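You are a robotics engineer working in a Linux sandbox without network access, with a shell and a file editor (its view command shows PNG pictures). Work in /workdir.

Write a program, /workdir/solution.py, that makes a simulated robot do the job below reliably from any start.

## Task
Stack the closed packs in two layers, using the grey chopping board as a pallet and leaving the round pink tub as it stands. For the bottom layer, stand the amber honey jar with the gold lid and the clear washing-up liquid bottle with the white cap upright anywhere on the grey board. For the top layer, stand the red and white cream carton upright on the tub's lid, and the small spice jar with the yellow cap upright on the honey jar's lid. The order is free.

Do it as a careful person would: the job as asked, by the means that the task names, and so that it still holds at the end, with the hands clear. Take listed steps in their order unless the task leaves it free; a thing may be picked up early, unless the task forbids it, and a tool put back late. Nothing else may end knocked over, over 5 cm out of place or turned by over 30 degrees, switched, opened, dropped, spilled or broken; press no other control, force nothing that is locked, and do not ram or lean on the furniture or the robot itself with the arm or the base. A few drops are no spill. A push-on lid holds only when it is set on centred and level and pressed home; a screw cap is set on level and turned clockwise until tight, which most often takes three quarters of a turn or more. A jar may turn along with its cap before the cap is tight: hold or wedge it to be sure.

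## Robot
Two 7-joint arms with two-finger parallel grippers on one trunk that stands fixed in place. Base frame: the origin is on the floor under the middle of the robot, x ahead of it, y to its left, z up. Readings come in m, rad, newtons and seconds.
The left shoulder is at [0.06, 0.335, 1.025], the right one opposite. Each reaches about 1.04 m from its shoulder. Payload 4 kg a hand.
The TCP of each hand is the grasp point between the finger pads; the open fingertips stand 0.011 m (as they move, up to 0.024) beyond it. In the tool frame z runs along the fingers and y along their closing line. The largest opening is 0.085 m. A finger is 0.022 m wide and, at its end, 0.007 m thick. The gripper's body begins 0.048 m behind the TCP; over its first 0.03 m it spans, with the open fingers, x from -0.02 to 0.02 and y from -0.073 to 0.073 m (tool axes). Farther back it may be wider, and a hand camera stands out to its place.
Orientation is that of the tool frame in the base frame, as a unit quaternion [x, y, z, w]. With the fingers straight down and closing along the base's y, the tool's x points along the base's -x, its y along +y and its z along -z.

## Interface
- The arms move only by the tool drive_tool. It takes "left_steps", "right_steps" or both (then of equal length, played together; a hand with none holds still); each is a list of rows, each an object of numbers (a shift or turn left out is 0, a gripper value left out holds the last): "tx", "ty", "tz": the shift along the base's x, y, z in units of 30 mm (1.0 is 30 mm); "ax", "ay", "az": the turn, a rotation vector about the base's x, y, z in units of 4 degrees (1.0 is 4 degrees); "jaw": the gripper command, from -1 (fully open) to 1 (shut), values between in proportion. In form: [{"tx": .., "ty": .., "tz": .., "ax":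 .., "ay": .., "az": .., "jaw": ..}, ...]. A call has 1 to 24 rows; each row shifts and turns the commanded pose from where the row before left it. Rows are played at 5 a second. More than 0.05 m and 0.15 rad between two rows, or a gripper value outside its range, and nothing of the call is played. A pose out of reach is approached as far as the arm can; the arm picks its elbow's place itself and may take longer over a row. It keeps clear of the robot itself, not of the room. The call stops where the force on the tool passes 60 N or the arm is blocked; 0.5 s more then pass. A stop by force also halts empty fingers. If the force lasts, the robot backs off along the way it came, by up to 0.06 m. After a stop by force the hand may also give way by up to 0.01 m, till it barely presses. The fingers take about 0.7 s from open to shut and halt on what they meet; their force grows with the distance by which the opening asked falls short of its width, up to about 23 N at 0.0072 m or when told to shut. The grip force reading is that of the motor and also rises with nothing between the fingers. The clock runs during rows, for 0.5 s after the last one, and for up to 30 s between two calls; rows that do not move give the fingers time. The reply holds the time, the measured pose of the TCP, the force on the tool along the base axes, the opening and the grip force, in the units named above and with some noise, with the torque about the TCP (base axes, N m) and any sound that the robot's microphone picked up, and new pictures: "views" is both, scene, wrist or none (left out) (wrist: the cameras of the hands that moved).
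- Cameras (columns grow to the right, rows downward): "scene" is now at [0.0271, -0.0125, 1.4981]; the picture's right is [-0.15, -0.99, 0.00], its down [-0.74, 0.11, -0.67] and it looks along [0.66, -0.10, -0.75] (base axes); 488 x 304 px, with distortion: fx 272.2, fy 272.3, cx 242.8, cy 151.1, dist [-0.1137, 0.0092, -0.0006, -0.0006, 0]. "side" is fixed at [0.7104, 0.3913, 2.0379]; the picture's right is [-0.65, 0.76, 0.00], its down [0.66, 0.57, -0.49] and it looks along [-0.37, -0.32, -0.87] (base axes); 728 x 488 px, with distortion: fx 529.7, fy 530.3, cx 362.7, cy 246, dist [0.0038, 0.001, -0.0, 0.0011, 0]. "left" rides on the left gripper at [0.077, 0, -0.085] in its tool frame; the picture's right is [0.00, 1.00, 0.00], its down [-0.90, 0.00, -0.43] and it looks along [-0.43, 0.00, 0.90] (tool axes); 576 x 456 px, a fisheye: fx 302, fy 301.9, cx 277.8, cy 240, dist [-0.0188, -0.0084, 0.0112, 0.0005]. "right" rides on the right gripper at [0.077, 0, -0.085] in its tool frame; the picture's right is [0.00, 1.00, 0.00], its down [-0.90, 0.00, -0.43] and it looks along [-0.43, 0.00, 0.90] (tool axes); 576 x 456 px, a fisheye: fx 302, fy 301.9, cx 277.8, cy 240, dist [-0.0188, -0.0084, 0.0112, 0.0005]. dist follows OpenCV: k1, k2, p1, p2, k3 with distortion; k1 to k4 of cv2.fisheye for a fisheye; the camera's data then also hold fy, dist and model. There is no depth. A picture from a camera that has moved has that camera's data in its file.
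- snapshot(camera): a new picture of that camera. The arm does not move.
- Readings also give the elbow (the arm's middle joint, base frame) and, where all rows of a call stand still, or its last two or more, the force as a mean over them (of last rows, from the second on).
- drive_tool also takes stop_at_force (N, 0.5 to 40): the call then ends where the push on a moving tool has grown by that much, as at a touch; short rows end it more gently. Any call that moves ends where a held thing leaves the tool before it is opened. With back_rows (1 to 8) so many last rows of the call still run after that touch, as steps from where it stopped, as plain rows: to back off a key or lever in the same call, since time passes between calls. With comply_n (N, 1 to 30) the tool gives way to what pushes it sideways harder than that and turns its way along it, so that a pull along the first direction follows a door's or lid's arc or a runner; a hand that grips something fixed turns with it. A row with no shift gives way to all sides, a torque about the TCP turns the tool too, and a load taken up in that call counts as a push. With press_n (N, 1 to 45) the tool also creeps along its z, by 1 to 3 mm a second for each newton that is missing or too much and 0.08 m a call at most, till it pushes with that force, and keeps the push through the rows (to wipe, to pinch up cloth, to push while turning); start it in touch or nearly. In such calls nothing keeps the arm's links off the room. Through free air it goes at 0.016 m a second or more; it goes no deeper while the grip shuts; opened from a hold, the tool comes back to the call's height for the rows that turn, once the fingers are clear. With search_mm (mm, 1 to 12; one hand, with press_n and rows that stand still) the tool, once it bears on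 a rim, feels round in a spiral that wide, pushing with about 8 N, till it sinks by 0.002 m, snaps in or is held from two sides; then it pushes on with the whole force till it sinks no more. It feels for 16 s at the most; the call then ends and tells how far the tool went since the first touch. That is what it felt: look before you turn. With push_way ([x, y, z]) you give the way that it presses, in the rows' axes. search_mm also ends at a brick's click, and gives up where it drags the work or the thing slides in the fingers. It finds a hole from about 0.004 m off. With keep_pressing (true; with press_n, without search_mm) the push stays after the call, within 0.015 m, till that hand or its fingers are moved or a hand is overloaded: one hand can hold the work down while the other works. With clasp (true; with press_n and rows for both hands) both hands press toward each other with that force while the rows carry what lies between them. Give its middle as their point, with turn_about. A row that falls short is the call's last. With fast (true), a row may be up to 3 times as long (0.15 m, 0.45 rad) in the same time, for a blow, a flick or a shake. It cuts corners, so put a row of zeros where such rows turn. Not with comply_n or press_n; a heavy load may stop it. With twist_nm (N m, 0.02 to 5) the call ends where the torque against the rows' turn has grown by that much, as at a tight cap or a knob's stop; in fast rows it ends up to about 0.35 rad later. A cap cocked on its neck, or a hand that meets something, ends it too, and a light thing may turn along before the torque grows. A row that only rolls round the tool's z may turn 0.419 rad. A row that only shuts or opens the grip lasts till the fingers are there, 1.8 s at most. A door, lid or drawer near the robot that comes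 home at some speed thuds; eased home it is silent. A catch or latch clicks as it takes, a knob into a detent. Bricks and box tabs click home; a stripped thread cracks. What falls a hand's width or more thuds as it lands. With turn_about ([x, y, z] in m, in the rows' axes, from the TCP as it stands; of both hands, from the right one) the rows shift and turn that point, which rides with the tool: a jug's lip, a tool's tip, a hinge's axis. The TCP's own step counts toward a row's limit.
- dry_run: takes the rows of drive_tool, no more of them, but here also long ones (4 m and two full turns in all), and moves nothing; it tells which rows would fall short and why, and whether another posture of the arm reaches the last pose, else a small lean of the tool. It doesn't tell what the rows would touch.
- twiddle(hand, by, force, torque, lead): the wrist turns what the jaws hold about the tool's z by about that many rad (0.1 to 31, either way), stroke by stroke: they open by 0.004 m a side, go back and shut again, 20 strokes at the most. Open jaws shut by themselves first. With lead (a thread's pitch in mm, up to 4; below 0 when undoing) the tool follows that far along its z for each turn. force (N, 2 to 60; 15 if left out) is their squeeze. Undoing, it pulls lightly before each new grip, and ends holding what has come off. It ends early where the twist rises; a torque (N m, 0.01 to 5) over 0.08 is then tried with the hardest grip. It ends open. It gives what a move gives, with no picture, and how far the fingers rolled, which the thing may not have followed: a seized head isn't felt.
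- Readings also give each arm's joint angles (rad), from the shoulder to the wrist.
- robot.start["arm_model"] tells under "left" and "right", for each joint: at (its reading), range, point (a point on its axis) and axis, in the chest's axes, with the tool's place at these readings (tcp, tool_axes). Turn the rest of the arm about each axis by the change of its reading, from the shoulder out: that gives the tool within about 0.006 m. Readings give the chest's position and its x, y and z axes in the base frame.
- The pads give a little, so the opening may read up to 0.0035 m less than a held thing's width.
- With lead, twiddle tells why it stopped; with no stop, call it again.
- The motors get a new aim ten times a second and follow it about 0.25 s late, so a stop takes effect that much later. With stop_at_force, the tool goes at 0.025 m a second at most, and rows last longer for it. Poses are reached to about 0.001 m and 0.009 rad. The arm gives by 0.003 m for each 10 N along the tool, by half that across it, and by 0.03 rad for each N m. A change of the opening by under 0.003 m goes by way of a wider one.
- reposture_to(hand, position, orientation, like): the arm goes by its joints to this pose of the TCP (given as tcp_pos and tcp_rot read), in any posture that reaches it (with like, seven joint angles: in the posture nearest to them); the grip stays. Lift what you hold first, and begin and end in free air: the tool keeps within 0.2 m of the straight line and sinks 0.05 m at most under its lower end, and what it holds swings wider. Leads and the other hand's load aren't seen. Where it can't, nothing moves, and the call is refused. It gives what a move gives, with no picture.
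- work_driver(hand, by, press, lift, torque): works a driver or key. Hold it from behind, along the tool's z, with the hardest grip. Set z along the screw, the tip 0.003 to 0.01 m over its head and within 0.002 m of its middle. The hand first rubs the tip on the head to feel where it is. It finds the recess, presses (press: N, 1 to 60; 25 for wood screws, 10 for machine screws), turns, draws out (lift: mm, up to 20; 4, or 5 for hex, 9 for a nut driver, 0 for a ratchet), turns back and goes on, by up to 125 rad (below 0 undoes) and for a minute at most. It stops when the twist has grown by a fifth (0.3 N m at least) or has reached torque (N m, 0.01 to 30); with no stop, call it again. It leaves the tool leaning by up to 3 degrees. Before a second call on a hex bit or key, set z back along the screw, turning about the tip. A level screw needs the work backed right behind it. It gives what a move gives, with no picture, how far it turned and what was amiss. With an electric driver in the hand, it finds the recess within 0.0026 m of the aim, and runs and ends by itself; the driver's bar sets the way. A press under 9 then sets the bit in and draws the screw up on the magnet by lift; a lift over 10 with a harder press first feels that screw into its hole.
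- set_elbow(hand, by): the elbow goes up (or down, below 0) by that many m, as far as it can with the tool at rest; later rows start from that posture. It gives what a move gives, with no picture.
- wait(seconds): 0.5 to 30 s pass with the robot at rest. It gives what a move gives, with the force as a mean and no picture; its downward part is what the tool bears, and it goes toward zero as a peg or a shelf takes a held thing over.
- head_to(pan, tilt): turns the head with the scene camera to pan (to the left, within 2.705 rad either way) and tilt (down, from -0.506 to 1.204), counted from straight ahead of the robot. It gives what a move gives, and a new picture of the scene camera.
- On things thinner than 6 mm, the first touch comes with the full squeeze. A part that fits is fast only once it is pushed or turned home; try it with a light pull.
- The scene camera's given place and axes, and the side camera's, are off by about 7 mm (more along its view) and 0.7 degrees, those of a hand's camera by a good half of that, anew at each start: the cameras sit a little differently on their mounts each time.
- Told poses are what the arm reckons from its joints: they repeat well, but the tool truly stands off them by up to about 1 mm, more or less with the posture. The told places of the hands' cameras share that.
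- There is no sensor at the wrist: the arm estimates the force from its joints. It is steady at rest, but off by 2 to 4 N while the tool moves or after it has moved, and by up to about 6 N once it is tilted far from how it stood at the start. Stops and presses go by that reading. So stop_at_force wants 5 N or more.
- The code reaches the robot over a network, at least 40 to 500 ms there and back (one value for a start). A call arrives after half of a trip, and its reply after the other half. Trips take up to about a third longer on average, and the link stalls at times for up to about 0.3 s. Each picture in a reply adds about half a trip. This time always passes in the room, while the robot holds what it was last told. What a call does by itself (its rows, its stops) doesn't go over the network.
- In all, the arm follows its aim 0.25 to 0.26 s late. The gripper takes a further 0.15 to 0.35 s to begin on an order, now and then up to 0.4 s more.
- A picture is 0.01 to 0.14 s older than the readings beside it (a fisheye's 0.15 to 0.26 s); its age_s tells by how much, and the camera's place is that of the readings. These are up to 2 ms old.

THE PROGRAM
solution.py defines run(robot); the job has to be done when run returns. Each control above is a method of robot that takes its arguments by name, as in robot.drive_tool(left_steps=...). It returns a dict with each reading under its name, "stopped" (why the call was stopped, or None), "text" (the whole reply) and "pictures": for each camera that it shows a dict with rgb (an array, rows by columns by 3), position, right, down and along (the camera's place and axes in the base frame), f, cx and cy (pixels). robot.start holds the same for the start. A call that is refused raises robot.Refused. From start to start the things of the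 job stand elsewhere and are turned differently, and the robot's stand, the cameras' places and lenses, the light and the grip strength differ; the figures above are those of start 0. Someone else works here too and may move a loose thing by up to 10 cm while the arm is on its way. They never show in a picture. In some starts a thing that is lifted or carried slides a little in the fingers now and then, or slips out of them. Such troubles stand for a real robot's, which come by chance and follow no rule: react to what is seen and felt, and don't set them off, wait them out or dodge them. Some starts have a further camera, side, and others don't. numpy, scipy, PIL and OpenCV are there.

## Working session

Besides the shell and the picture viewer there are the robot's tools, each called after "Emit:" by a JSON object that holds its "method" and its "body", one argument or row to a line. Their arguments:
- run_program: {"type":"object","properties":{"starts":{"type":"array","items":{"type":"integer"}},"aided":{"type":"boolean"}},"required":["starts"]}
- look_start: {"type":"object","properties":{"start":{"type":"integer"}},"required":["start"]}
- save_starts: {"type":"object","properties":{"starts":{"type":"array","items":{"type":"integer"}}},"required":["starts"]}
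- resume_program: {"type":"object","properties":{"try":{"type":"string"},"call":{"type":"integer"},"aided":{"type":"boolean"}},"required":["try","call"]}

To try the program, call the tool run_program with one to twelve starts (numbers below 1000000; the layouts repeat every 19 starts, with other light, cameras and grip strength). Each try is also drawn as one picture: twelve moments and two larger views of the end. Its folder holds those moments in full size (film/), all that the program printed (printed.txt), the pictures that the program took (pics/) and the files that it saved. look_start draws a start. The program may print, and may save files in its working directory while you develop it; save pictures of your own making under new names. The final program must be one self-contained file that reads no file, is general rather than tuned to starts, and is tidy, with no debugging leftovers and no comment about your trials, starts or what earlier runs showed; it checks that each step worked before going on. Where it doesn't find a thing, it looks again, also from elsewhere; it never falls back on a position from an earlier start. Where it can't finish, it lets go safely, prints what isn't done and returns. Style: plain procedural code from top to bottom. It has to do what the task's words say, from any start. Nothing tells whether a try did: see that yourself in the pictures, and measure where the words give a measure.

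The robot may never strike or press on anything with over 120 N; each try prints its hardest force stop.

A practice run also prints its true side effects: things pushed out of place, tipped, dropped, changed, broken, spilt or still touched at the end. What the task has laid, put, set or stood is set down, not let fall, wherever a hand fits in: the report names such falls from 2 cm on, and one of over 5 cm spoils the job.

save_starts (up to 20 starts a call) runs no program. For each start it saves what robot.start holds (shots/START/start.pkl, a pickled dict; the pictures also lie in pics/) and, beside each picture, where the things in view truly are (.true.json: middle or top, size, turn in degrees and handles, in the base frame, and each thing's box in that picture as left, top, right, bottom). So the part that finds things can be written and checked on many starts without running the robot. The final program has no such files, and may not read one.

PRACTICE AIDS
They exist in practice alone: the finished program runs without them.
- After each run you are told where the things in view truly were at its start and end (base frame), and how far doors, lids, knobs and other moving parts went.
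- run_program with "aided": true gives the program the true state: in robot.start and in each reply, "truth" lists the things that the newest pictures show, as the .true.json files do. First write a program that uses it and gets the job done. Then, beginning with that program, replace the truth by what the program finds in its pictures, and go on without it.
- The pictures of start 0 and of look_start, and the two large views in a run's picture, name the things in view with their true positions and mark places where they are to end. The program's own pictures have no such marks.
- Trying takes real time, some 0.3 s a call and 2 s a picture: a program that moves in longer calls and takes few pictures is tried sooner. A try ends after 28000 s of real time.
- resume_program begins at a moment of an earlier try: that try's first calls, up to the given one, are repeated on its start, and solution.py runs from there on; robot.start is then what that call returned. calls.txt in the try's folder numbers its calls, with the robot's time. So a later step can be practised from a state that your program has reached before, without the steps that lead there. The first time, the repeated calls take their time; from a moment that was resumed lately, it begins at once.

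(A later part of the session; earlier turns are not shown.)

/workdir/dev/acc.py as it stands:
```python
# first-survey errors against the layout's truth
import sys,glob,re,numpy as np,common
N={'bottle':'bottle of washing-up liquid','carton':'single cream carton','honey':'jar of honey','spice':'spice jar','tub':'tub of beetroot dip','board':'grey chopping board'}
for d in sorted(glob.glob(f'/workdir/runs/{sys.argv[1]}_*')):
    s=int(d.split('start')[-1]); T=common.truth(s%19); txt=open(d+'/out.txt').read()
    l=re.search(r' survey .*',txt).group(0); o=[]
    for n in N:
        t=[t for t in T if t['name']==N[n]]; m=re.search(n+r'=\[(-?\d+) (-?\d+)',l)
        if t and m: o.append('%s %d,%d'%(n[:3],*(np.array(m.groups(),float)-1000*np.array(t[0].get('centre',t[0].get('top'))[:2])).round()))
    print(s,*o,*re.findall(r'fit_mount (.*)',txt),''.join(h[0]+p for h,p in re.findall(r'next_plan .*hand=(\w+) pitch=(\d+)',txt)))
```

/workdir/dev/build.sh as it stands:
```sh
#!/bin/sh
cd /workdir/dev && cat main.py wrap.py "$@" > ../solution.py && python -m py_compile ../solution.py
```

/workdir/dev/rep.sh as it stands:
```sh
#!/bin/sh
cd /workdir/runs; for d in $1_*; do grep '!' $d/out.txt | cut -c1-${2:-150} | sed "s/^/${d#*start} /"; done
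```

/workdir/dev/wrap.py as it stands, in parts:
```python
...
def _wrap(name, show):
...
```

```bash
cd /workdir && sed -n 519,840p dev/main.py; cat dev/wrap.py
```

```text
def route(hold, world, goal, heading):
    """A low way for a held pack to just above a goal, round or over what stands between: (foot, heading) pairs."""
    name, pack = hold['name'], THINGS[hold['name']]
    start, cylinders, balls = world[name], obstacles(name, world), hand_balls(pack['width'])
    shares = np.linspace(0, 1, 30)
    headings = hold['heading'] + shares * (heading - hold['heading'])
    parts = np.array([(balls[:, :3] - hold['foot']) @ aim(h, hold['pitch']).T for h in headings])
    line = goal[:2] - start[:2]
    across = np.array([-line[1], line[0]]) / (np.linalg.norm(line) + 1e-9)
    front = world['board'][0] - 0.09 if 'board' in world else min(start[0], goal[0])
    options = []
    for share in (0.2, 0.35, 0.5, 0.65, 0.8):
        for detour in np.arange(-0.12, 0.121, 0.01):
            ground = start[:2] + np.outer(shares, line) + np.outer(np.interp(shares, [0, share, 1], [0, detour, 0]), across)
            under_pack = apart(ground[:, None], cylinders) < cylinders[:, 2] + pack['radius'] + 0.014
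            under_hand = apart((ground[:, None] + parts[..., :2])[:, :, None], cylinders) < cylinders[:, 2] + balls[:, 3:] + 0.01
            heights = np.maximum((under_pack * cylinders[:, 3]).max(1),
                                 (under_hand * (cylinders[:, 3] + balls[:, 3:] - parts[..., 2:])).max((1, 2))) + CLEARANCE
            risk = 1 + 20 * (heights - BENCH) + 300 * np.maximum(0, front - ground[:, 0])
            options.append(((apart(ground[1:], ground[:-1]) * risk[1:]).sum() + 2 * heights.max(), ground, heights))
    _, ground, heights = min(options, key=lambda option: option[0])
    heights = np.minimum(np.maximum.accumulate(heights), np.maximum.accumulate(heights[::-1])[::-1])
    way = []
    for i in range(len(ground) - 1):
        level = max(heights[i:i + 2])
        if not way or way[-1][0][2] != level:
            way.append((np.append(ground[i], level), headings[i]))
        way.append((np.append(ground[i + 1], level), headings[i + 1]))
    return way


def postures(rig, hand, tcp, tool):
    """Joint angles that reach a pose far from the joints' limits, with the elbow on either side; the best first."""
    model = rig['robot'].start['arm_model'][hand]
    low, high = (np.array(model['range']) + [0.15, -0.15]).T
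    low[1], low[5] = 0.3, 0.1

    def misfit(angles):
        point, axes = np.array(model['tcp']), np.array(model['tool_axes']).T
        joints = Rotation.from_rotvec(np.array(model['axis']) * (angles - model['at'])[:, None]).as_matrix()
        for joint, pivot in zip(joints[::-1], np.array(model['point'])[::-1]):
            point, axes = pivot + joint @ (point - pivot), joint @ axes
        return np.concatenate([300 * (point + SHOULDER[hand] * UP - tcp), 60 * (axes - tool).ravel(),
                               angles * [1, 2, 1, 0, 1, 0.3, 0.5]])

    fits = [least_squares(misfit, [out, 0.5, out, 1.5, 0, 1, 0], bounds=(low, high)) for out in (-1.5, 1.5)]
    return [fit.x for fit in sorted(fits, key=lambda fit: fit.cost)]


# ---------------------------------------------------------------- moving

def pose_of(rig, hand):
    reading = rig['reading']
    return np.array(reading[hand + '_tcp_pos']), Rotation.from_quat(reading[hand + '_tcp_rot']).as_matrix()


def rows_through(poses, step):
    """Rows that lead straight from pose to pose, each at most a step long."""
    rows = []
    for (tcp, tool), (next_tcp, next_tool) in zip(poses, poses[1:]):
        shift, turn = next_tcp - tcp, Rotation.from_matrix(next_tool @ tool.T).as_rotvec()
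        count = int(max(np.linalg.norm(shift), np.linalg.norm(turn) / 4) / step) + 1
        values = np.concatenate([shift / 0.03, np.degrees(turn) / 4]) / count
        rows += [dict(zip(('tx', 'ty', 'tz', 'ax', 'ay', 'az'), values.tolist()))] * count
    return rows


def move(rig, hand, poses, step=0.03, **options):
    """Go through the poses and come to rest. True if the hand arrived without being stopped."""
    rows = rows_through([pose_of(rig, hand)] + poses, step) + [{}, {}]
    for i in range(0, len(rows), 24):
        rig['reading'] = rig['robot'].drive_tool(**{hand + '_steps': rows[i:i + 24]}, **options)
        if rig['reading']['stopped']:
            return False
    return is_at(rig, hand, *poses[-1])


def is_at(rig, hand, tcp, tool):
    now_tcp, now_tool = pose_of(rig, hand)
    return np.linalg.norm(now_tcp - tcp) < 0.004 and abs(now_tool - tool).max() < 0.04


def swing(rig, hand, tcp, tool, then=()):
    """Cross high above the bench to a pose, if possible in a posture that can go on through further poses."""
    robot = rig['robot']
    here, axes = pose_of(rig, hand)
    if here[2] < TRAVEL_HEIGHT - 0.01:
        move(rig, hand, [(np.append(here[:2], TRAVEL_HEIGHT), axes)])
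    for angles in postures(rig, hand, tcp, tool):
        try:
            rig['reading'] = robot.reposture_to(hand=hand, position=tcp.tolist(), like=angles.tolist(),
                                                orientation=Rotation.from_matrix(tool).as_quat().tolist())
        except robot.Refused:
            continue
        rows = rows_through([pose_of(rig, hand), *then], step=1)
        if not rows or 'fall short' not in robot.dry_run(**{hand + '_steps': rows})['text']:
            break
    return is_at(rig, hand, tcp, tool) or move(rig, hand, [(tcp, tool)])


def set_opening(rig, hand, opening):
    rig['reading'] = rig['robot'].drive_tool(**{hand + '_steps': [{'jaw': 1 - 2 * opening / OPENING}, {}, {}]})


def opening_of(rig, hand):
    return rig['reading'][hand + '_gripper_width']


def go_to_lookout(rig, hands, lookout):
    """Bring hands to a lookout, first the one that is nearer the middle."""
    x, y, z, heading, pitch = lookout
    for hand in sorted(hands, key=lambda hand: SIDE[hand] * pose_of(rig, hand)[0][1]):
        pose = np.array([x, SIDE[hand] * y, z]), aim(SIDE[hand] * heading, pitch)
        if not is_at(rig, hand, *pose):
            swing(rig, hand, *pose)


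# ---------------------------------------------------------------- the job

def calibrate(rig):
    """Find how each hand's camera sits on its mount, in tool axes; it stays as told where the fit is poor."""
    for hand in SIDE:
        (tcp, tool), picture = pose_of(rig, hand), rig['robot'].start['pictures'][hand]
        rig['mounts'][hand] = (picture['position'] - tcp) @ tool, tool.T @ camera_axes(picture)
    views, poses = {hand: [] for hand in SIDE}, {hand: [] for hand in SIDE}
    for lookout in CALIBRATION_POSES:
        go_to_lookout(rig, SIDE, lookout)
        rig['reading'] = rig['robot'].wait(seconds=0.5)
        for hand in SIDE:
            views[hand].append(look(rig, hand))
            poses[hand].append(pose_of(rig, hand))
    for hand in SIDE:
        mount, fit = fit_mount(rig['mounts'][hand], views[hand], poses[hand])
        if fit > SEEN_CLEARLY:
            rig['mounts'][hand] = mount


def survey(rig, earlier):
    """Find everything with the hands out of the way, from further lookouts while something is missing."""
    world = {'clutter': []}
    for lookout in LOOKOUTS:
        go_to_lookout(rig, SIDE, lookout)
        find_all([look(rig, camera) for camera in ('scene', 'left', 'right')], world, earlier)
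        if all(name in world for pair in GOALS.items() for name in pair):
            break
    go_to_lookout(rig, SIDE, LOOKOUTS[0])
    return world


def approach(rig, world, plan):
    """Bring the open fingers round a pack, correcting by sight.

    False, with the hand clear, if things are not as planned; a pack that is gone is struck from the world.
    """
    name, hand = plan['name'], plan['hand']
    planned, lift = world[name], THINGS[name]['grip'] * UP
    tool, last_tool = aim(plan['first'], plan['pitch']), aim(plan['last'], plan['pitch'])
    way_in = [(tcp, tool) for tcp in way_to(planned[:3] + lift, tool)]
    way_out = [(tcp, last_tool) for tcp in way_to(goal_of(name, world) + lift, last_tool)[::-1]]
    go_to_lookout(rig, set(SIDE) - {hand}, LOOKOUTS[0])
    if not swing(rig, hand, *way_in[0], then=way_in[1:] + way_out):
        return False
    for back, rise in ((STAND_OFF, 0.11), (STAND_OFF, 0), (0.045, 0), (0, 0)):
        pose = world[name][:3] + lift - back * tool[:, 2] + rise * UP, tool
        arrived = move(rig, hand, [pose]) if back == STAND_OFF else move(rig, hand, [pose], 0.015, stop_at_force=10)
        view = look(rig, hand)
        world[name], fit = find_again(name, view, world, leeway=0.005 if rise else 0.03)
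        askew = rise and 'square' in THINGS[name] and np.cos(4 * (world[name][3] - planned[3])) < 0.85
        moved = askew or apart(world[name], planned) > 0.012 or keep_track(name, view, world)
        if fit < SEEN:
            del world[name]
        if fit < SEEN or moved or not arrived:
            if back < STAND_OFF:
                move(rig, hand, [way_in[1]], 0.015)
            return False
    return True


def heading_and_pitch(tool):
    return np.degrees([np.arctan2(tool[1, 2], tool[0, 2]), np.arcsin(-tool[2, 2])])


def grasp(rig, world, hold):
    """Shut the fingers on a pack and note, in tool axes, how it sits. It is held if width and picture are right."""
    name, hand, pack = hold['name'], hold['hand'], THINGS[hold['name']]
    set_opening(rig, hand, 0)
    tcp, tool = pose_of(rig, hand)
    heading, pitch = heading_and_pitch(tool)
    view = look(rig, hand)
    world[name], _ = refine(name, [view], np.append(tcp[:2], world[name][2:]))
    top, fit = find_held(name, view, np.radians(heading), top_of(name, world), top_of(name, world))
    foot = top - pack['height'] * UP
    if foot[2] < LOW:
        foot[2] = np.clip(foot[2], BENCH, BOARD_TOP)
    world[name] = np.append(foot, np.radians(heading))
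    top, foot = (top - tcp) @ tool, (foot - tcp) @ tool
    hold.update(held=abs(opening_of(rig, hand) - pack['width']) < 0.006 and fit > SEEN, seen=True, firm=True,
                heading=heading, pitch=pitch, top=top, foot=foot, first=(pitch, top, foot))


def check_hold(rig, world, hold, view):
    """Measure how far a held pack has slid and tipped, to allow for both. Unseen, it is taken to hang by its top."""
    name, pack, opening = hold['name'], THINGS[hold['name']], opening_of(rig, hold['hand'])
    tcp, tool = pose_of(rig, hold['hand'])
    heading, _ = heading_and_pitch(tool)
    pitch, first_top, first_foot = hold['first']
    top, fit = find_held(name, view, np.radians(heading), tcp + tool @ first_top, tcp + tool @ hold['top'])
    top = (top - tcp) @ tool if fit > SEEN else np.zeros(3)
    ahead, _, up = aim(0, pitch) @ (top - first_top)
    hold.update(held=opening > 0.015, seen=fit > SEEN, heading=heading, top=top,
                firm=up > -0.01 and abs(ahead) < 0.005 and abs(opening - pack['width']) < 0.006,
                pitch=pitch - np.degrees(2 * ahead / pack['height']), foot=first_foot + [-ahead, 0, up] @ aim(0, pitch))
    world[name] = np.append(tcp + tool @ hold['foot'], np.radians(heading))


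def held_pose(hold, foot, heading):
    """The pose of the hand that has a held pack upright on a spot."""
    tool = aim(heading, hold['pitch'])
    return foot - tool @ hold['foot'], tool


def lower(rig, hold, level):
    """Lower a held pack slowly toward a level. True if it was felt to touch."""
    tcp, tool = pose_of(rig, hold['hand'])
    tcp[2] = level + THINGS[hold['name']]['grip'] - 0.016
    move(rig, hold['hand'], [(tcp, tool)], 0.0012, stop_at_force=6)
    return bool(rig['reading']['stopped'])


def regrip(rig, world, hold):
    """Stand a pack that has slid on what is below it, between the loosened fingers, and take it again lower down."""
    name, hand, pack = hold['name'], hold['hand'], THINGS[hold['name']]
    lower(rig, hold, BENCH + 0.01)
    set_opening(rig, hand, pack['width'] + 0.016)
    hold['held'] = False
    world[name][2] = (BENCH + BOARD_TOP) / 2
    place, fit = find_again(name, look(rig, hand), world, leeway=0.03)
    if fit > SEEN and apart(place, world[name]) < 0.03:
        world[name] = place
        pose = place[:3] + pack['grip'] * UP, aim(hold['heading'], hold['first'][0])
        if move(rig, hand, [pose], 0.005, stop_at_force=10):
            grasp(rig, world, hold)


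def carry(rig, world, hold, heading, spot):
    """Carry a held pack to just above a spot, or else its goal, with a look at it and round it after each leg.

    Gives the spot, or None if the pack is lost or its way is blocked.
    """
    name, hand = hold['name'], hold['hand']
    way, stops, regrips = None, 0, 0
    for _ in range(50):
        if not hold['held'] or stops > 3:
            break
        goal = goal_of(name, world) if spot is None else spot
        if way is None:
            way = route(hold, world, goal, heading)
        if not way:
            return goal if apart(goal, world[name]) < 0.03 else np.append(world[name][:2], goal[2])
        if not hold['firm'] and world[name][2] < LOW and regrips < 5:
            regrip(rig, world, hold)
            way, regrips = None, regrips + 1
            continue
        steps = np.diff([world[name][:3]] + [foot for foot, _ in way], axis=0)
        count = 1 if steps[0, 2] > 0.006 else max(1, np.searchsorted(np.cumsum(np.linalg.norm(steps, axis=1)), LEG))
        arrived = move(rig, hand, [held_pose(hold, *point) for point in way[:count]], 0.018)
        arrived &= np.linalg.norm(rig['reading'][hand + '_ft_force']) < 20
        stops += not arrived
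        view = look(rig, hand)
        check_hold(rig, world, hold, view)
        way = None if keep_track(name, view, world) or not arrived else way[count:]
    return None


def set_down(rig, world, hold, spot):
    """Lower a held pack onto a spot. True if it touched at the height of that spot."""
    move(rig, hold['hand'], [held_pose(hold, spot + 0.01 * UP, hold['heading'])], 0.005, stop_at_force=8)
    touched = lower(rig, hold, spot[2])
    check_hold(rig, world, hold, look(rig, hold['hand']))
    if not touched or hold['seen'] and abs(world[hold['name']][2] - spot[2]) > 0.008:
        return False
    world[hold['name']][2] = spot[2]
    return True


def transfer(rig, world, plan):
    """Take a pack to its goal; failing that, stand it where it came from, or else where it is. Then let go."""
    name, hand = plan['name'], plan['hand']
    hold = dict(name=name, hand=hand)
    grasp(rig, world, hold)
    for heading, spot in ((plan['last'], None), (plan['first'], world[name][:3])):
        spot = carry(rig, world, hold, heading, spot)
        if not hold['held'] or spot is not None and any(set_down(rig, world, hold, spot) for _ in range(2)):
            break
    else:
        lower(rig, hold, BENCH)
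    set_opening(rig, hand, OPENING)
    tcp, tool = pose_of(rig, hand)
    move(rig, hand, [(tcp - STAND_OFF * tool[:, 2], tool)], 0.015)


def run(robot):
    rig = dict(robot=robot, reading=robot.start, mounts={})
    calibrate(rig)
    robot.head_to(pan=0, tilt=0.72)
    world, tries = survey(rig, {}), []
    while plan := next_plan(world, tries):
        tries.append((plan['name'], plan['hand'], plan['pitch']))
        if approach(rig, world, plan):
            transfer(rig, world, plan)
        elif plan['name'] in world:
            continue
        world = survey(rig, world)
    undone = [f'the {name} on the {support}' for name, support in GOALS.items() if not in_place(name, world)]
    print('Not done: ' + ', '.join(undone) + '.' if undone else 'All four packs stand in place.')


# ================= development wrapper =================
import pickle as _pk, time as _tm, traceback as _tb
_LOG, _OUT, _S = [], open('out.txt', 'w'), dict(t=0, n=0, tag='')
def _p(*a):
    _OUT.write('%3d %6.1f ' % (_S['n'], _S['t']) + ' '.join(map(str, a)) + '\n'); _OUT.flush()
def _f(v):
    if isinstance(v, np.ndarray): return '[' + ' '.join('%.0f' % x for x in v.ravel() * 1000) + ']'
    if isinstance(v, dict): return '{' + ' '.join(f'{k}={_f(x)}' for k, x in v.items()) + '}'
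    if isinstance(v, (list, tuple)): return '(' + ' '.join(map(_f, v)) + ')'
    if isinstance(v, (float, np.floating)): return '%.2f' % v
    return str(v)
class _Proxy:
    def __init__(s, r): s.r, s.start, s.Refused = r, r.start, r.Refused
    def __getattr__(s, k):
        def call(**kw):
            try: r = getattr(s.r, k)(**kw)
            except s.Refused as e:
                _p('!REFUSED', k, e); raise
            _S['n'] += 1; _S['t'] = r.get('time_s', _S['t'])
            q = dict(r, pictures={c: dict(p, rgb=None) for c, p in r['pictures'].items()})
            _LOG.append((_S['n'], _S['tag'], k, q))
            if r['stopped']: _p('   stop' if _S['tag'] == 'lower' else '!STOP', _S['tag'], r['stopped'][:100])
            for l in r['text'].split('\n'):
                if 'heard' in l or 'out of reach' in l or 'fall short' in l: _p('!TEXT', k, _S['tag'], l[:160])
            return r
        return call
def _wrap(name, show):
    f = globals()[name]
    def g(*a, **k):
        old = _S['tag']
        if name not in ('move', 'refine', 'search'): _S['tag'] = name
        r = f(*a, **k); _S['tag'] = old
        t = show(r, *a, **k)
        if t: _p(name, t)
        return r
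    globals()[name] = g
_wrap('fit_mount', lambda r, m, *a: _f(r[0][0]) + _f(Rotation.from_matrix(r[0][1] @ m[1].T).as_rotvec()) + _f(r[1]))
_wrap('calibrate', lambda r, rig: _pk.dump(rig['mounts'], open('mounts.pkl', 'wb')))
_wrap('refine', lambda r, n, *a, **k: _S['tag'] in ('approach', 'grasp', 'find_all', 'regrip') and f"  {_S['tag']} {n} {_f(r)}")
_wrap('find_board', lambda r, *a: _f(r))
_wrap('find_all', lambda r, v, w, e: '!MISSING ' + str([n for n in ('board', 'tub', *GOALS) if n not in w]) if len(w) < 7 else '')
_wrap('survey', lambda r, *a: _f(r))
_wrap('next_plan', lambda r, *a: _f(r))
_wrap('find_held', lambda r, *a: _f(r[1]))
_wrap('keep_track', lambda r, n, v, w: r and '!MOVED ' + _f(dict(w, clutter=0)))
_wrap('approach', lambda r, *a: str(r) if r else '!FAIL')
_wrap('grasp', lambda r, rig, w, p: ('' if p['held'] else '!FAIL') + _f(p) + str(rig['reading'][p['hand'] + '_gripper_width']))
_wrap('regrip', lambda r, rig, w, p: f"!REGRIP {p['name']} {_f(w[p['name']])} {p['held']}")
_wrap('check_hold', lambda r, rig, w, h, v: f"{h['name']} {_f(w[h['name']])} rel {_f(aim(0, h['pitch']) @ h['foot'])} pitch {h['pitch']:.1f} {'' if h['firm'] else '!LOOSE'}{'' if h['seen'] else ' UNSEEN'} w {rig['reading'][h['hand'] + '_gripper_width']} F {rig['reading'][h['hand'] + '_ft_force']}")
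_wrap('carry', lambda r, *a: _f(r) if r is not None else '!FAIL')
_wrap('set_down', lambda r, *a, **k: str(r) if r else '!FAIL')
_wrap('move', lambda r, rig, h, poses, *a, **k: not r and not rig['reading']['stopped'] and '!SHORT ' + _f(pose_of(rig, h)[0] - poses[-1][0]) + str(rig['reading'][h + '_joint angles']))
_run = run
def run(robot):
    try:
        _main(_Proxy(robot))
    except Exception:
        _p('!CRASH', _tb.format_exc()); raise
    finally:
        _pk.dump((robot.start, _LOG), open('log.pkl', 'wb'))
_main = _run
```

```bash
cd /workdir && python - <<'E'
import re
s=open('dev/wrap.py').read()
if "_wrap('lower'" not in s:
    s=s.replace("_wrap('carry',","_wrap('lower', lambda r, *a: '')\n_wrap('carry',")
open('dev/wrap.py','w').write(s)
E
dev/build.sh
```

```text
(no output)
```

Emit:
{"method": "run_program", "body": {
  "starts": [35,36,37,38,39,40,41,42,43,44,45,46]
}}

```text
start 35: the program ran to its end; ended at 315 s after 190 calls; force stops 0; side effects: none; picture: runs/009_start35/film.png
truly, at the start (base frame, m): bottle of washing-up liquid middle [0.839, 0.026, 1.006], turned 75.0 degrees; grey chopping board top [0.67, 0.065, 0.908], turned -90.0 degrees; jar of honey middle [0.59, -0.347, 0.964], turned -42.0 degrees; single cream carton middle [0.586, -0.191, 0.974], turned -54.0 degrees; lid middle [0.67, 0.12, 1.009], turned -90.0 degrees; spice jar middle [0.579, 0.336, 0.95], turned -95.0 degrees; lid middle [0.586, -0.191, 1.039], turned -54.0 degrees; lid middle [0.59, -0.347, 1.017], turned -42.0 degrees; lid middle [0.579, 0.336, 0.994], turned -95.0 degrees; tub of beetroot dip middle [0.67, 0.12, 0.959], turned -90.0 degrees; second board on the long bench middle [0.637, -0.25, 0.904], turned -90.0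 degrees
truly, at the end (base frame, m): bottle of washing-up liquid middle [0.719, -0.002, 1.014], turned 75.0 degrees; grey chopping board top [0.67, 0.065, 0.908], turned -90.0 degrees; jar of honey middle [0.618, -0.022, 0.964], turned -12.0 degrees; single cream carton middle [0.672, 0.12, 1.08], turned -20.0 degrees; lid middle [0.67, 0.12, 1.009], turned -90.0 degrees; spice jar middle [0.619, -0.025, 1.074], turned -129.0 degrees; lid middle [0.672, 0.12, 1.145], turned -20.0 degrees; lid middle [0.619, -0.025, 1.119], turned -129.0 degrees
All four packs stand in place.

start 36: the program ran to its end; ended at 348 s after 174 calls; force stops 0; side effects: none; picture: runs/009_start36/film.png
truly, at the start (base frame, m): bottle of washing-up liquid middle [0.78, 0.074, 1.006], turned -28.0 degrees; grey chopping board top [0.62, 0.065, 0.908], turned -90.0 degrees; jar of honey middle [0.567, -0.368, 0.964], turned -161.0 degrees; single cream carton middle [0.553, -0.145, 0.974], turned 126.0 degrees; lid middle [0.62, 0.12, 1.009], turned -90.0 degrees; spice jar middle [0.497, 0.309, 0.95], turned -82.0 degrees; lid middle [0.553, -0.145, 1.039], turned 126.0 degrees; lid middle [0.497, 0.309, 0.994], turned -82.0 degrees; lid middle [0.567, -0.368, 1.017], turned -161.0 degrees; tub of beetroot dip middle [0.62, 0.12, 0.959], turned -90.0 degrees; grey chopping board middle [0.62, 0.065, 0.904], turned -90.0 degrees; second board on the long bench middle [0.587, -0.25, 0.904], turned -90.0 degrees; lid middle [0.78, 0.074, 1.107], turned -28.0 degrees
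truly, at the end (base frame, m): bottle of washing-up liquid middle [0.67, -0.003, 1.014], turned -37.0 degrees; grey chopping board top [0.62, 0.065, 0.908], turned -90.0 degrees; jar of honey middle [0.567, -0.023, 0.964], turned -126.0 degrees; single cream carton middle [0.62, 0.12, 1.08], turned 160.0 degrees; lid middle [0.62, 0.12, 1.009], turned -90.0 degrees; spice jar middle [0.566, -0.023, 1.074], turned -130.0 degrees; lid middle [0.62, 0.12, 1.145], turned 160.0 degrees; lid middle [0.566, -0.023, 1.119], turned -130.0 degrees
All four packs stand in place.

start 37: the program ran to its end; ended at 292 s after 174 calls; force stops 0; side effects: none; picture: runs/009_start37/film.png
truly, at the start (base frame, m): bottle of washing-up liquid middle [0.834, 0.004, 1.006], turned 144.0 degrees; grey chopping board top [0.67, 0.015, 0.908], turned -90.0 degrees; jar of honey middle [0.595, -0.42, 0.964], turned -22.0 degrees; single cream carton middle [0.587, -0.209, 0.974], turned 55.0 degrees; lid middle [0.67, 0.07, 1.009], turned -90.0 degrees; spice jar middle [0.576, 0.259, 0.95], turned 112.0 degrees; lid middle [0.587, -0.209, 1.039], turned 55.0 degrees; lid middle [0.576, 0.259, 0.994], turned 112.0 degrees; lid middle [0.595, -0.42, 1.017], turned -22.0 degrees; tub of beetroot dip middle [0.67, 0.07, 0.959], turned -90.0 degrees; grey chopping board middle [0.67, 0.015, 0.904], turned -90.0 degrees
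truly, at the end (base frame, m): bottle of washing-up liquid middle [0.718, -0.052, 1.014], turned 136.0 degrees; jar of honey middle [0.614, -0.076, 0.964], turned 12.0 degrees; single cream carton middle [0.672, 0.069, 1.08], turned 67.0 degrees; lid middle [0.67, 0.07, 1.009], turned -90.0 degrees; spice jar middle [0.615, -0.075, 1.074], turned 89.0 degrees; lid middle [0.615, -0.075, 1.119], turned 89.0 degrees; lid middle [0.672, 0.069, 1.145], turned 67.0 degrees
All four packs stand in place.

start 38: the program ran to its end; ended at 285 s after 168 calls; force stops 0; side effects: none; picture: runs/009_start38/film.png
truly, at the start (base frame, m): bottle of washing-up liquid middle [0.754, 0.097, 1.006], turned -83.0 degrees; grey chopping board top [0.57, 0.065, 0.908], turned -90.0 degrees; jar of honey middle [0.49, -0.374, 0.964], turned -129.0 degrees; single cream carton middle [0.489, -0.137, 0.974], turned 5.0 degrees; lid middle [0.57, 0.12, 1.009], turned -90.0 degrees; spice jar middle [0.516, 0.247, 0.95], turned 179.0 degrees; lid middle [0.489, -0.137, 1.039], turned 5.0 degrees; lid middle [0.516, 0.247, 0.994], turned 179.0 degrees; lid middle [0.49, -0.374, 1.017], turned -129.0 degrees; tub of beetroot dip middle [0.57, 0.12, 0.959], turned -90.0 degrees; second board on the long bench middle [0.537, -0.25, 0.904], turned -90.0 degrees; grey chopping board middle [0.57, 0.065, 0.904], turned -90.0 degrees; far kitchen roll middle [0.699, 0.276, 1.035], turned 60.0 degrees; lid middle [0.754, 0.097, 1.107], turned -83.0 degrees
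truly, at the end (base frame, m): bottle of washing-up liquid middle [0.619, 0.002, 1.014], turned -90.0 degrees; jar of honey middle [0.517, -0.019, 0.964], turned -99.0 degrees; single cream carton middle [0.571, 0.122, 1.08], turned 37.0 degrees; lid middle [0.57, 0.12, 1.009], turned -90.0 degrees; spice jar middle [0.517, -0.018, 1.074], turned 172.0 degrees; lid middle [0.571, 0.122, 1.145], turned 37.0 degrees; lid middle [0.517, -0.018, 1.119], turned 172.0 degrees; far kitchen roll middle [0.699, 0.276, 1.035], turned 60.0 degrees; lid middle [0.619, 0.002, 1.115], turned -90.0 degrees; lid middle [0.517, -0.019, 1.017], turned -99.0 degrees
All four packs stand in place.

start 39: the program ran to its end; ended at 306 s after 182 calls; force stops 0; side effects: none; picture: runs/009_start39/film.png
truly, at the start (base frame, m): bottle of washing-up liquid middle [0.904, 0.075, 1.006], turned 73.0 degrees; grey chopping board top [0.67, 0.115, 0.908], turned -90.0 degrees; jar of honey middle [0.665, -0.32, 0.964], turned 4.0 degrees; single cream carton middle [0.59, -0.128, 0.974], turned 102.0 degrees; lid middle [0.67, 0.17, 1.009], turned -90.0 degrees; spice jar middle [0.565, 0.301, 0.95], turned 39.0 degrees; lid middle [0.59, -0.128, 1.039], turned 102.0 degrees; lid middle [0.565, 0.301, 0.994], turned 39.0 degrees; lid middle [0.665, -0.32, 1.017], turned 4.0 degrees; tub of beetroot dip middle [0.67, 0.17, 0.959], turned -90.0 degrees; second board on the long bench middle [0.637, -0.2, 0.904], turned -90.0 degrees; grey chopping board middle [0.67, 0.115, 0.904], turned -90.0 degrees
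truly, at the end (base frame, m): bottle of washing-up liquid middle [0.717, 0.049, 1.014], turned 67.0 degrees; grey chopping board top [0.67, 0.115, 0.908], turned -90.0 degrees; jar of honey middle [0.614, 0.028, 0.964], turned 47.0 degrees; single cream carton middle [0.67, 0.17, 1.08], turned 124.0 degrees; lid middle [0.67, 0.17, 1.009], turned -90.0 degrees; spice jar middle [0.614, 0.025, 1.074], turned 15.0 degrees; lid middle [0.67, 0.17, 1.145], turned 124.0 degrees; lid middle [0.614, 0.025, 1.119], turned 15.0 degrees
All four packs stand in place.

start 40: the program ran to its end; ended at 339 s after 182 calls; force stops 0; side effects: none; picture: runs/009_start40/film.png
truly, at the start (base frame, m): bottle of washing-up liquid middle [0.847, 0.029, 1.006], turned -22.0 degrees; jar of honey middle [0.568, -0.308, 0.964], turned -97.0 degrees; single cream carton middle [0.604, -0.191, 0.974], turned -68.0 degrees; lid middle [0.67, 0.12, 1.009], turned -90.0 degrees; spice jar middle [0.574, 0.238, 0.95], turned -99.0 degrees; lid middle [0.604, -0.191, 1.039], turned -68.0 degrees; lid middle [0.574, 0.238, 0.994], turned -99.0 degrees; lid middle [0.568, -0.308, 1.017], turned -97.0 degrees; tub of beetroot dip middle [0.67, 0.12, 0.959], turned -90.0 degrees; second board on the long bench middle [0.637, -0.25, 0.904], turned -90.0 degrees
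truly, at the end (base frame, m): bottle of washing-up liquid middle [0.717, -0.005, 1.014], turned -28.0 degrees; grey chopping board top [0.67, 0.065, 0.908], turned -90.0 degrees; jar of honey middle [0.614, -0.025, 0.964], turned -76.0 degrees; single cream carton middle [0.67, 0.121, 1.08], turned -53.0 degrees; lid middle [0.67, 0.12, 1.009], turned -90.0 degrees; spice jar middle [0.614, -0.026, 1.074], turned -119.0 degrees; lid middle [0.67, 0.121, 1.145], turned -53.0 degrees; lid middle [0.614, -0.026, 1.119], turned -119.0 degrees
All four packs stand in place.

start 41: the program ran to its end; ended at 400 s after 175 calls; force stops 0; side effects: none; picture: runs/009_start41/film.png
truly, at the start (base frame, m): bottle of washing-up liquid middle [0.82, 0.049, 1.006], turned -25.0 degrees; jar of honey middle [0.599, -0.319, 0.964], turned -115.0 degrees; single cream carton middle [0.58, -0.225, 0.974], turned -88.0 degrees; lid middle [0.67, 0.12, 1.009], turned -90.0 degrees; spice jar middle [0.618, 0.262, 0.95], turned 142.0 degrees; lid middle [0.58, -0.225, 1.039], turned -88.0 degrees; lid middle [0.599, -0.319, 1.017], turned -115.0 degrees; lid middle [0.618, 0.262, 0.994], turned 142.0 degrees; tub of beetroot dip middle [0.67, 0.12, 0.959], turned -90.0 degrees; grey chopping board middle [0.67, 0.065, 0.904], turned -90.0 degrees; second board on the long bench middle [0.637, -0.25, 0.904], turned -90.0 degrees
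truly, at the end (base frame, m): bottle of washing-up liquid middle [0.719, -0.002, 1.014], turned -32.0 degrees; grey chopping board top [0.67, 0.065, 0.908], turned -90.0 degrees; jar of honey middle [0.616, -0.022, 0.964], turned -87.0 degrees; single cream carton middle [0.67, 0.121, 1.08], turned -20.0 degrees; lid middle [0.67, 0.12, 1.009], turned -90.0 degrees; spice jar middle [0.616, -0.022, 1.074], turned 127.0 degrees; lid middle [0.67, 0.121, 1.145], turned -20.0 degrees; lid middle [0.616, -0.022, 1.119], turned 127.0 degrees
All four packs stand in place.

start 42: the program ran to its end; ended at 333 s after 179 calls; force stops 0; side effects: none; picture: runs/009_start42/film.png
truly, at the start (base frame, m): bottle of washing-up liquid middle [0.726, 0.084, 1.006], turned 138.0 degrees; grey chopping board top [0.57, 0.065, 0.908], turned -90.0 degrees; jar of honey middle [0.508, -0.341, 0.964], turned 102.0 degrees; single cream carton middle [0.484, -0.192, 0.974], turned 146.0 degrees; lid middle [0.57, 0.12, 1.009], turned -90.0 degrees; spice jar middle [0.51, 0.316, 0.95], turned -2.0 degrees; lid middle [0.484, -0.192, 1.039], turned 146.0 degrees; lid middle [0.508, -0.341, 1.017], turned 102.0 degrees; lid middle [0.51, 0.316, 0.994], turned -2.0 degrees; second board on the long bench middle [0.537, -0.25, 0.904], turned -90.0 degrees; far board on the long bench middle [0.55, 0.53, 0.904], turned -90.0 degrees; grey chopping board middle [0.57, 0.065, 0.904], turned -90.0 degrees; tub of beetroot dip middle [0.57, 0.12, 0.959], turned -90.0 degrees
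truly, at the end (base frame, m): bottle of washing-up liquid middle [0.62, -0.003, 1.014], turned 133.0 degrees; jar of honey middle [0.516, -0.021, 0.964], turned 139.0 degrees; single cream carton middle [0.57, 0.121, 1.08], turned 157.0 degrees; lid middle [0.57, 0.12, 1.009], turned -90.0 degrees; spice jar middle [0.516, -0.025, 1.074], turned -36.0 degrees; lid middle [0.57, 0.121, 1.145], turned 157.0 degrees; lid middle [0.516, -0.025, 1.119], turned -36.0 degrees; far kitchen roll middle [0.699, 0.276, 1.035], turned 60.0 degrees; lid middle [0.62, -0.003, 1.115], turned 133.0 degrees; lid middle [0.516, -0.021, 1.017], turned 139.0 degrees
All four packs stand in place.

start 43: the program ran to its end; ended at 305 s after 178 calls; force stops 0; side effects: none; picture: runs/009_start43/film.png
truly, at the start (base frame, m): bottle of washing-up liquid middle [0.891, 0.079, 1.006], turned -140.0 degrees; grey chopping board top [0.67, 0.115, 0.908], turned -90.0 degrees; jar of honey middle [0.587, -0.223, 0.964], turned -154.0 degrees; single cream carton middle [0.588, -0.121, 0.974], turned -99.0 degrees; lid middle [0.67, 0.17, 1.009], turned -90.0 degrees; spice jar middle [0.6, 0.342, 0.95], turned 75.0 degrees; lid middle [0.588, -0.121, 1.039], turned -99.0 degrees; lid middle [0.587, -0.223, 1.017], turned -154.0 degrees; lid middle [0.6, 0.342, 0.994], turned 75.0 degrees; second board on the long bench middle [0.637, -0.2, 0.904], turned -90.0 degrees; tub of beetroot dip middle [0.67, 0.17, 0.959], turned -90.0 degrees
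truly, at the end (base frame, m): bottle of washing-up liquid middle [0.716, 0.049, 1.014], turned -136.0 degrees; grey chopping board top [0.67, 0.115, 0.908], turned -90.0 degrees; jar of honey middle [0.613, 0.029, 0.964], turned -133.0 degrees; single cream carton middle [0.671, 0.169, 1.08], turned -105.0 degrees; lid middle [0.67, 0.17, 1.009], turned -90.0 degrees; spice jar middle [0.613, 0.03, 1.074], turned 46.0 degrees; lid middle [0.671, 0.169, 1.145], turned -105.0 degrees; lid middle [0.613, 0.03, 1.119], turned 46.0 degrees
All four packs stand in place.

start 44: the program ran to its end; ended at 311 s after 172 calls; force stops 0; side effects: none; picture: runs/009_start44/film.png
truly, at the start (base frame, m): bottle of washing-up liquid middle [0.784, 0.073, 1.006], turned 164.0 degrees; grey chopping board top [0.62, 0.115, 0.908], turned -90.0 degrees; jar of honey middle [0.541, -0.277, 0.964], turned 64.0 degrees; single cream carton middle [0.561, -0.085, 0.974], turned 106.0 degrees; lid middle [0.62, 0.17, 1.009], turned -90.0 degrees; spice jar middle [0.501, 0.386, 0.95], turned 5.0 degrees; lid middle [0.561, -0.085, 1.039], turned 106.0 degrees; lid middle [0.541, -0.277, 1.017], turned 64.0 degrees; lid middle [0.501, 0.386, 0.994], turned 5.0 degrees; tub of beetroot dip middle [0.62, 0.17, 0.959], turned -90.0 degrees; second board on the long bench middle [0.587, -0.2, 0.904], turned -90.0 degrees; grey chopping board middle [0.62, 0.115, 0.904], turned -90.0 degrees
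truly, at the end (base frame, m): bottle of washing-up liquid middle [0.669, 0.048, 1.014], turned 153.0 degrees; grey chopping board top [0.62, 0.115, 0.908], turned -90.0 degrees; jar of honey middle [0.565, 0.026, 0.964], turned 92.0 degrees; single cream carton middle [0.62, 0.171, 1.08], turned 127.0 degrees; lid middle [0.62, 0.17, 1.009], turned -90.0 degrees; spice jar middle [0.566, 0.025, 1.074], turned -43.0 degrees; lid middle [0.62, 0.171, 1.145], turned 127.0 degrees; lid middle [0.566, 0.025, 1.119], turned -43.0 degrees; lid middle [0.669, 0.048, 1.115], turned 153.0 degrees
All four packs stand in place.

start 45: the program ran to its end; ended at 281 s after 176 calls; force stops 0; side effects: none; picture: runs/009_start45/film.png
truly, at the start (base frame, m): bottle of washing-up liquid middle [0.772, 0.073, 1.006], turned -137.0 degrees; jar of honey middle [0.547, -0.382, 0.964], turned -9.0 degrees; single cream carton middle [0.569, -0.221, 0.974], turned 176.0 degrees; lid middle [0.62, 0.12, 1.009], turned -90.0 degrees; spice jar middle [0.521, 0.274, 0.95], turned -3.0 degrees; lid middle [0.569, -0.221, 1.039], turned 176.0 degrees; lid middle [0.521, 0.274, 0.994], turned -3.0 degrees; lid middle [0.547, -0.382, 1.017], turned -9.0 degrees; tub of beetroot dip middle [0.62, 0.12, 0.959], turned -90.0 degrees; second board on the long bench middle [0.587, -0.25, 0.904], turned -90.0 degrees; grey chopping board middle [0.62, 0.065, 0.904], turned -90.0 degrees; lid middle [0.772, 0.073, 1.107], turned -137.0 degrees
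truly, at the end (base frame, m): bottle of washing-up liquid middle [0.669, -0.004, 1.014], turned -147.0 degrees; jar of honey middle [0.566, -0.021, 0.964], turned 28.0 degrees; single cream carton middle [0.621, 0.12, 1.08], turned -141.0 degrees; lid middle [0.62, 0.12, 1.009], turned -90.0 degrees; spice jar middle [0.567, -0.026, 1.074], turned -30.0 degrees; lid middle [0.621, 0.12, 1.145], turned -141.0 degrees; lid middle [0.567, -0.026, 1.119], turned -30.0 degrees
All four packs stand in place.

start 46: the program ran to its end; ended at 324 s after 172 calls; force stops 0; side effects: none; picture: runs/009_start46/film.png
truly, at the start (base frame, m): bottle of washing-up liquid middle [0.773, 0.075, 1.006], turned -120.0 degrees; jar of honey middle [0.522, -0.359, 0.964], turned -151.0 degrees; single cream carton middle [0.561, -0.191, 0.974], turned -7.0 degrees; lid middle [0.62, 0.12, 1.009], turned -90.0 degrees; spice jar middle [0.554, 0.317, 0.95], turned 142.0 degrees; lid middle [0.561, -0.191, 1.039], turned -7.0 degrees; lid middle [0.522, -0.359, 1.017], turned -151.0 degrees; lid middle [0.554, 0.317, 0.994], turned 142.0 degrees; second board on the long bench middle [0.587, -0.25, 0.904], turned -90.0 degrees; far board on the long bench middle [0.6, 0.53, 0.904], turned -90.0 degrees
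truly, at the end (base frame, m): bottle of washing-up liquid middle [0.668, -0.002, 1.014], turned -124.0 degrees; jar of honey middle [0.566, -0.02, 0.964], turned -116.0 degrees; single cream carton middle [0.621, 0.12, 1.08], turned 39.0 degrees; lid middle [0.62, 0.12, 1.009], turned -90.0 degrees; spice jar middle [0.561, -0.016, 1.074], turned 100.0 degrees; lid middle [0.621, 0.12, 1.145], turned 39.0 degrees; lid middle [0.561, -0.016, 1.119], turned 100.0 degrees
All four packs stand in place.
```

```bash
cd /workdir; dev/rep.sh 009 220 | grep -v "REFUSED reposture" | head -80; echo; dev/rep.sh 009 | grep -c REFUSED
```

```text
35  48   98.7 find_all !MISSING ['carton']
35 139  234.9 find_all !MISSING ['carton', 'spice']
39 120  201.4 check_hold honey [615 -34 923 484] rel [-2 -0 -80] pitch 46.8 !LOOSE w 0.0539 F [0.9, 0.5, -2.8]
39 126  212.0 regrip !REGRIP honey [609 -36 908 484] True
40 108  206.3 check_hold honey [599 -233 908 185] rel [0 -0 -94] pitch 50.9 !LOOSE w 0.0541 F [0.2, 0.1, -0.2]
40 114  215.2 regrip !REGRIP honey [598 -233 908 184] True
40 150  281.9 check_hold spice [575 237 901 -195] rel [-1 0 -86] pitch 51.0 !LOOSE w 0.0423 F [-0.9, -0.3, 0.6]
40 156  291.9 regrip !REGRIP spice [572 238 900 -196] True
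43  31   68.6 move !SHORT [1 -2 22][0.291, 0.773, -0.002, 1.234, 0.038, -0.084, -0.04]
43  32   68.6 check_hold bottle [898 75 900 -295] rel [2 0 -187] pitch 21.9 !LOOSE w 0.0299 F [0.8, 0.3, 16.6]
43  38   79.5 regrip !REGRIP bottle [893 77 900 -294] True

2
```

```bash
cd /workdir && export OMP_NUM_THREADS=1 OPENBLAS_NUM_THREADS=1; cd dev && python acc.py 009
```

```text
35 bot 3,-1 car 3,1 hon 3,-1 spi 0,1 tub 2,1 boa 0,3 [80 4 -94][4 2 -2]0.57 [79 -5 -86][-8 -1 0]0.58 l22l35r50l50
36 bot -1,-3 car 2,0 hon 2,-1 spi 1,-1 tub 0,-1 boa -1,0 [74 1 -83][-7 -8 2]0.60 [76 0 -79][-5 -9 5]0.64 l28l42r50l50
37 bot -1,-2 car 0,0 hon 1,-1 spi 1,-2 tub 1,-3 boa -2,-2 [78 1 -94][1 -2 -3]0.60 [74 -2 -83][-0 -2 0]0.64 l28l35r50l42
38 bot 0,0 car 2,2 hon 3,-1 spi -1,2 boa -2,5 [75 -0 -91][1 -7 4]0.55 [73 -2 -75][-1 8 -2]0.64 l22r42r50l50
39 bot -2,0 car 0,2 hon 3,2 spi -2,-1 tub -1,1 boa -3,1 [74 -0 -83][-7 3 3]0.67 [78 -3 -77][-4 4 0]0.65 l22r35r42l50
40 bot -1,-3 car 0,0 hon -1,0 spi 0,-3 tub 1,-3 boa -1,-3 [80 1 -77][2 2 -6]0.65 [75 2 -85][0 3 8]0.64 l22r50r50l50
41 bot 0,0 car 1,1 hon 3,0 spi 0,0 tub 1,0 boa -2,1 [74 2 -76][2 -5 -1]0.65 [82 -1 -85][-2 4 -8]0.64 l28l35r50l42
42 bot 0,-1 car 0,0 hon 2,0 spi 1,0 tub 0,0 boa -1,1 [76 2 -84][-6 -6 -4]0.57 [81 1 -81][5 -3 -5]0.63 l28l42r50l50
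43 bot 0,0 car 2,3 hon 1,0 spi 0,0 tub 1,0 boa -2,2 [75 -0 -84][-3 -9 -4]0.65 [78 -0 -84][-1 -5 -3]0.65 l22l35r42l50
44 bot 1,0 car 1,2 hon 1,1 spi 2,1 tub 2,0 boa -1,2 [79 3 -84][-5 6 4]0.64 [83 -1 -88][-3 -4 -0]0.60 l22r35r50l50
45 bot -1,1 car 0,0 hon 2,-1 spi 2,0 tub 3,-1 boa -2,1 [74 -1 -79][1 -1 9]0.63 [75 -3 -76][-3 3 -2]0.66 l28r42r50l50
46 bot 0,0 car 3,1 hon 2,-1 spi 0,1 tub 0,1 boa -3,3 [73 -4 -86][-6 -8 -1]0.59 [78 2 -89][-1 -10 -2]0.60 l28r42r50l50
```

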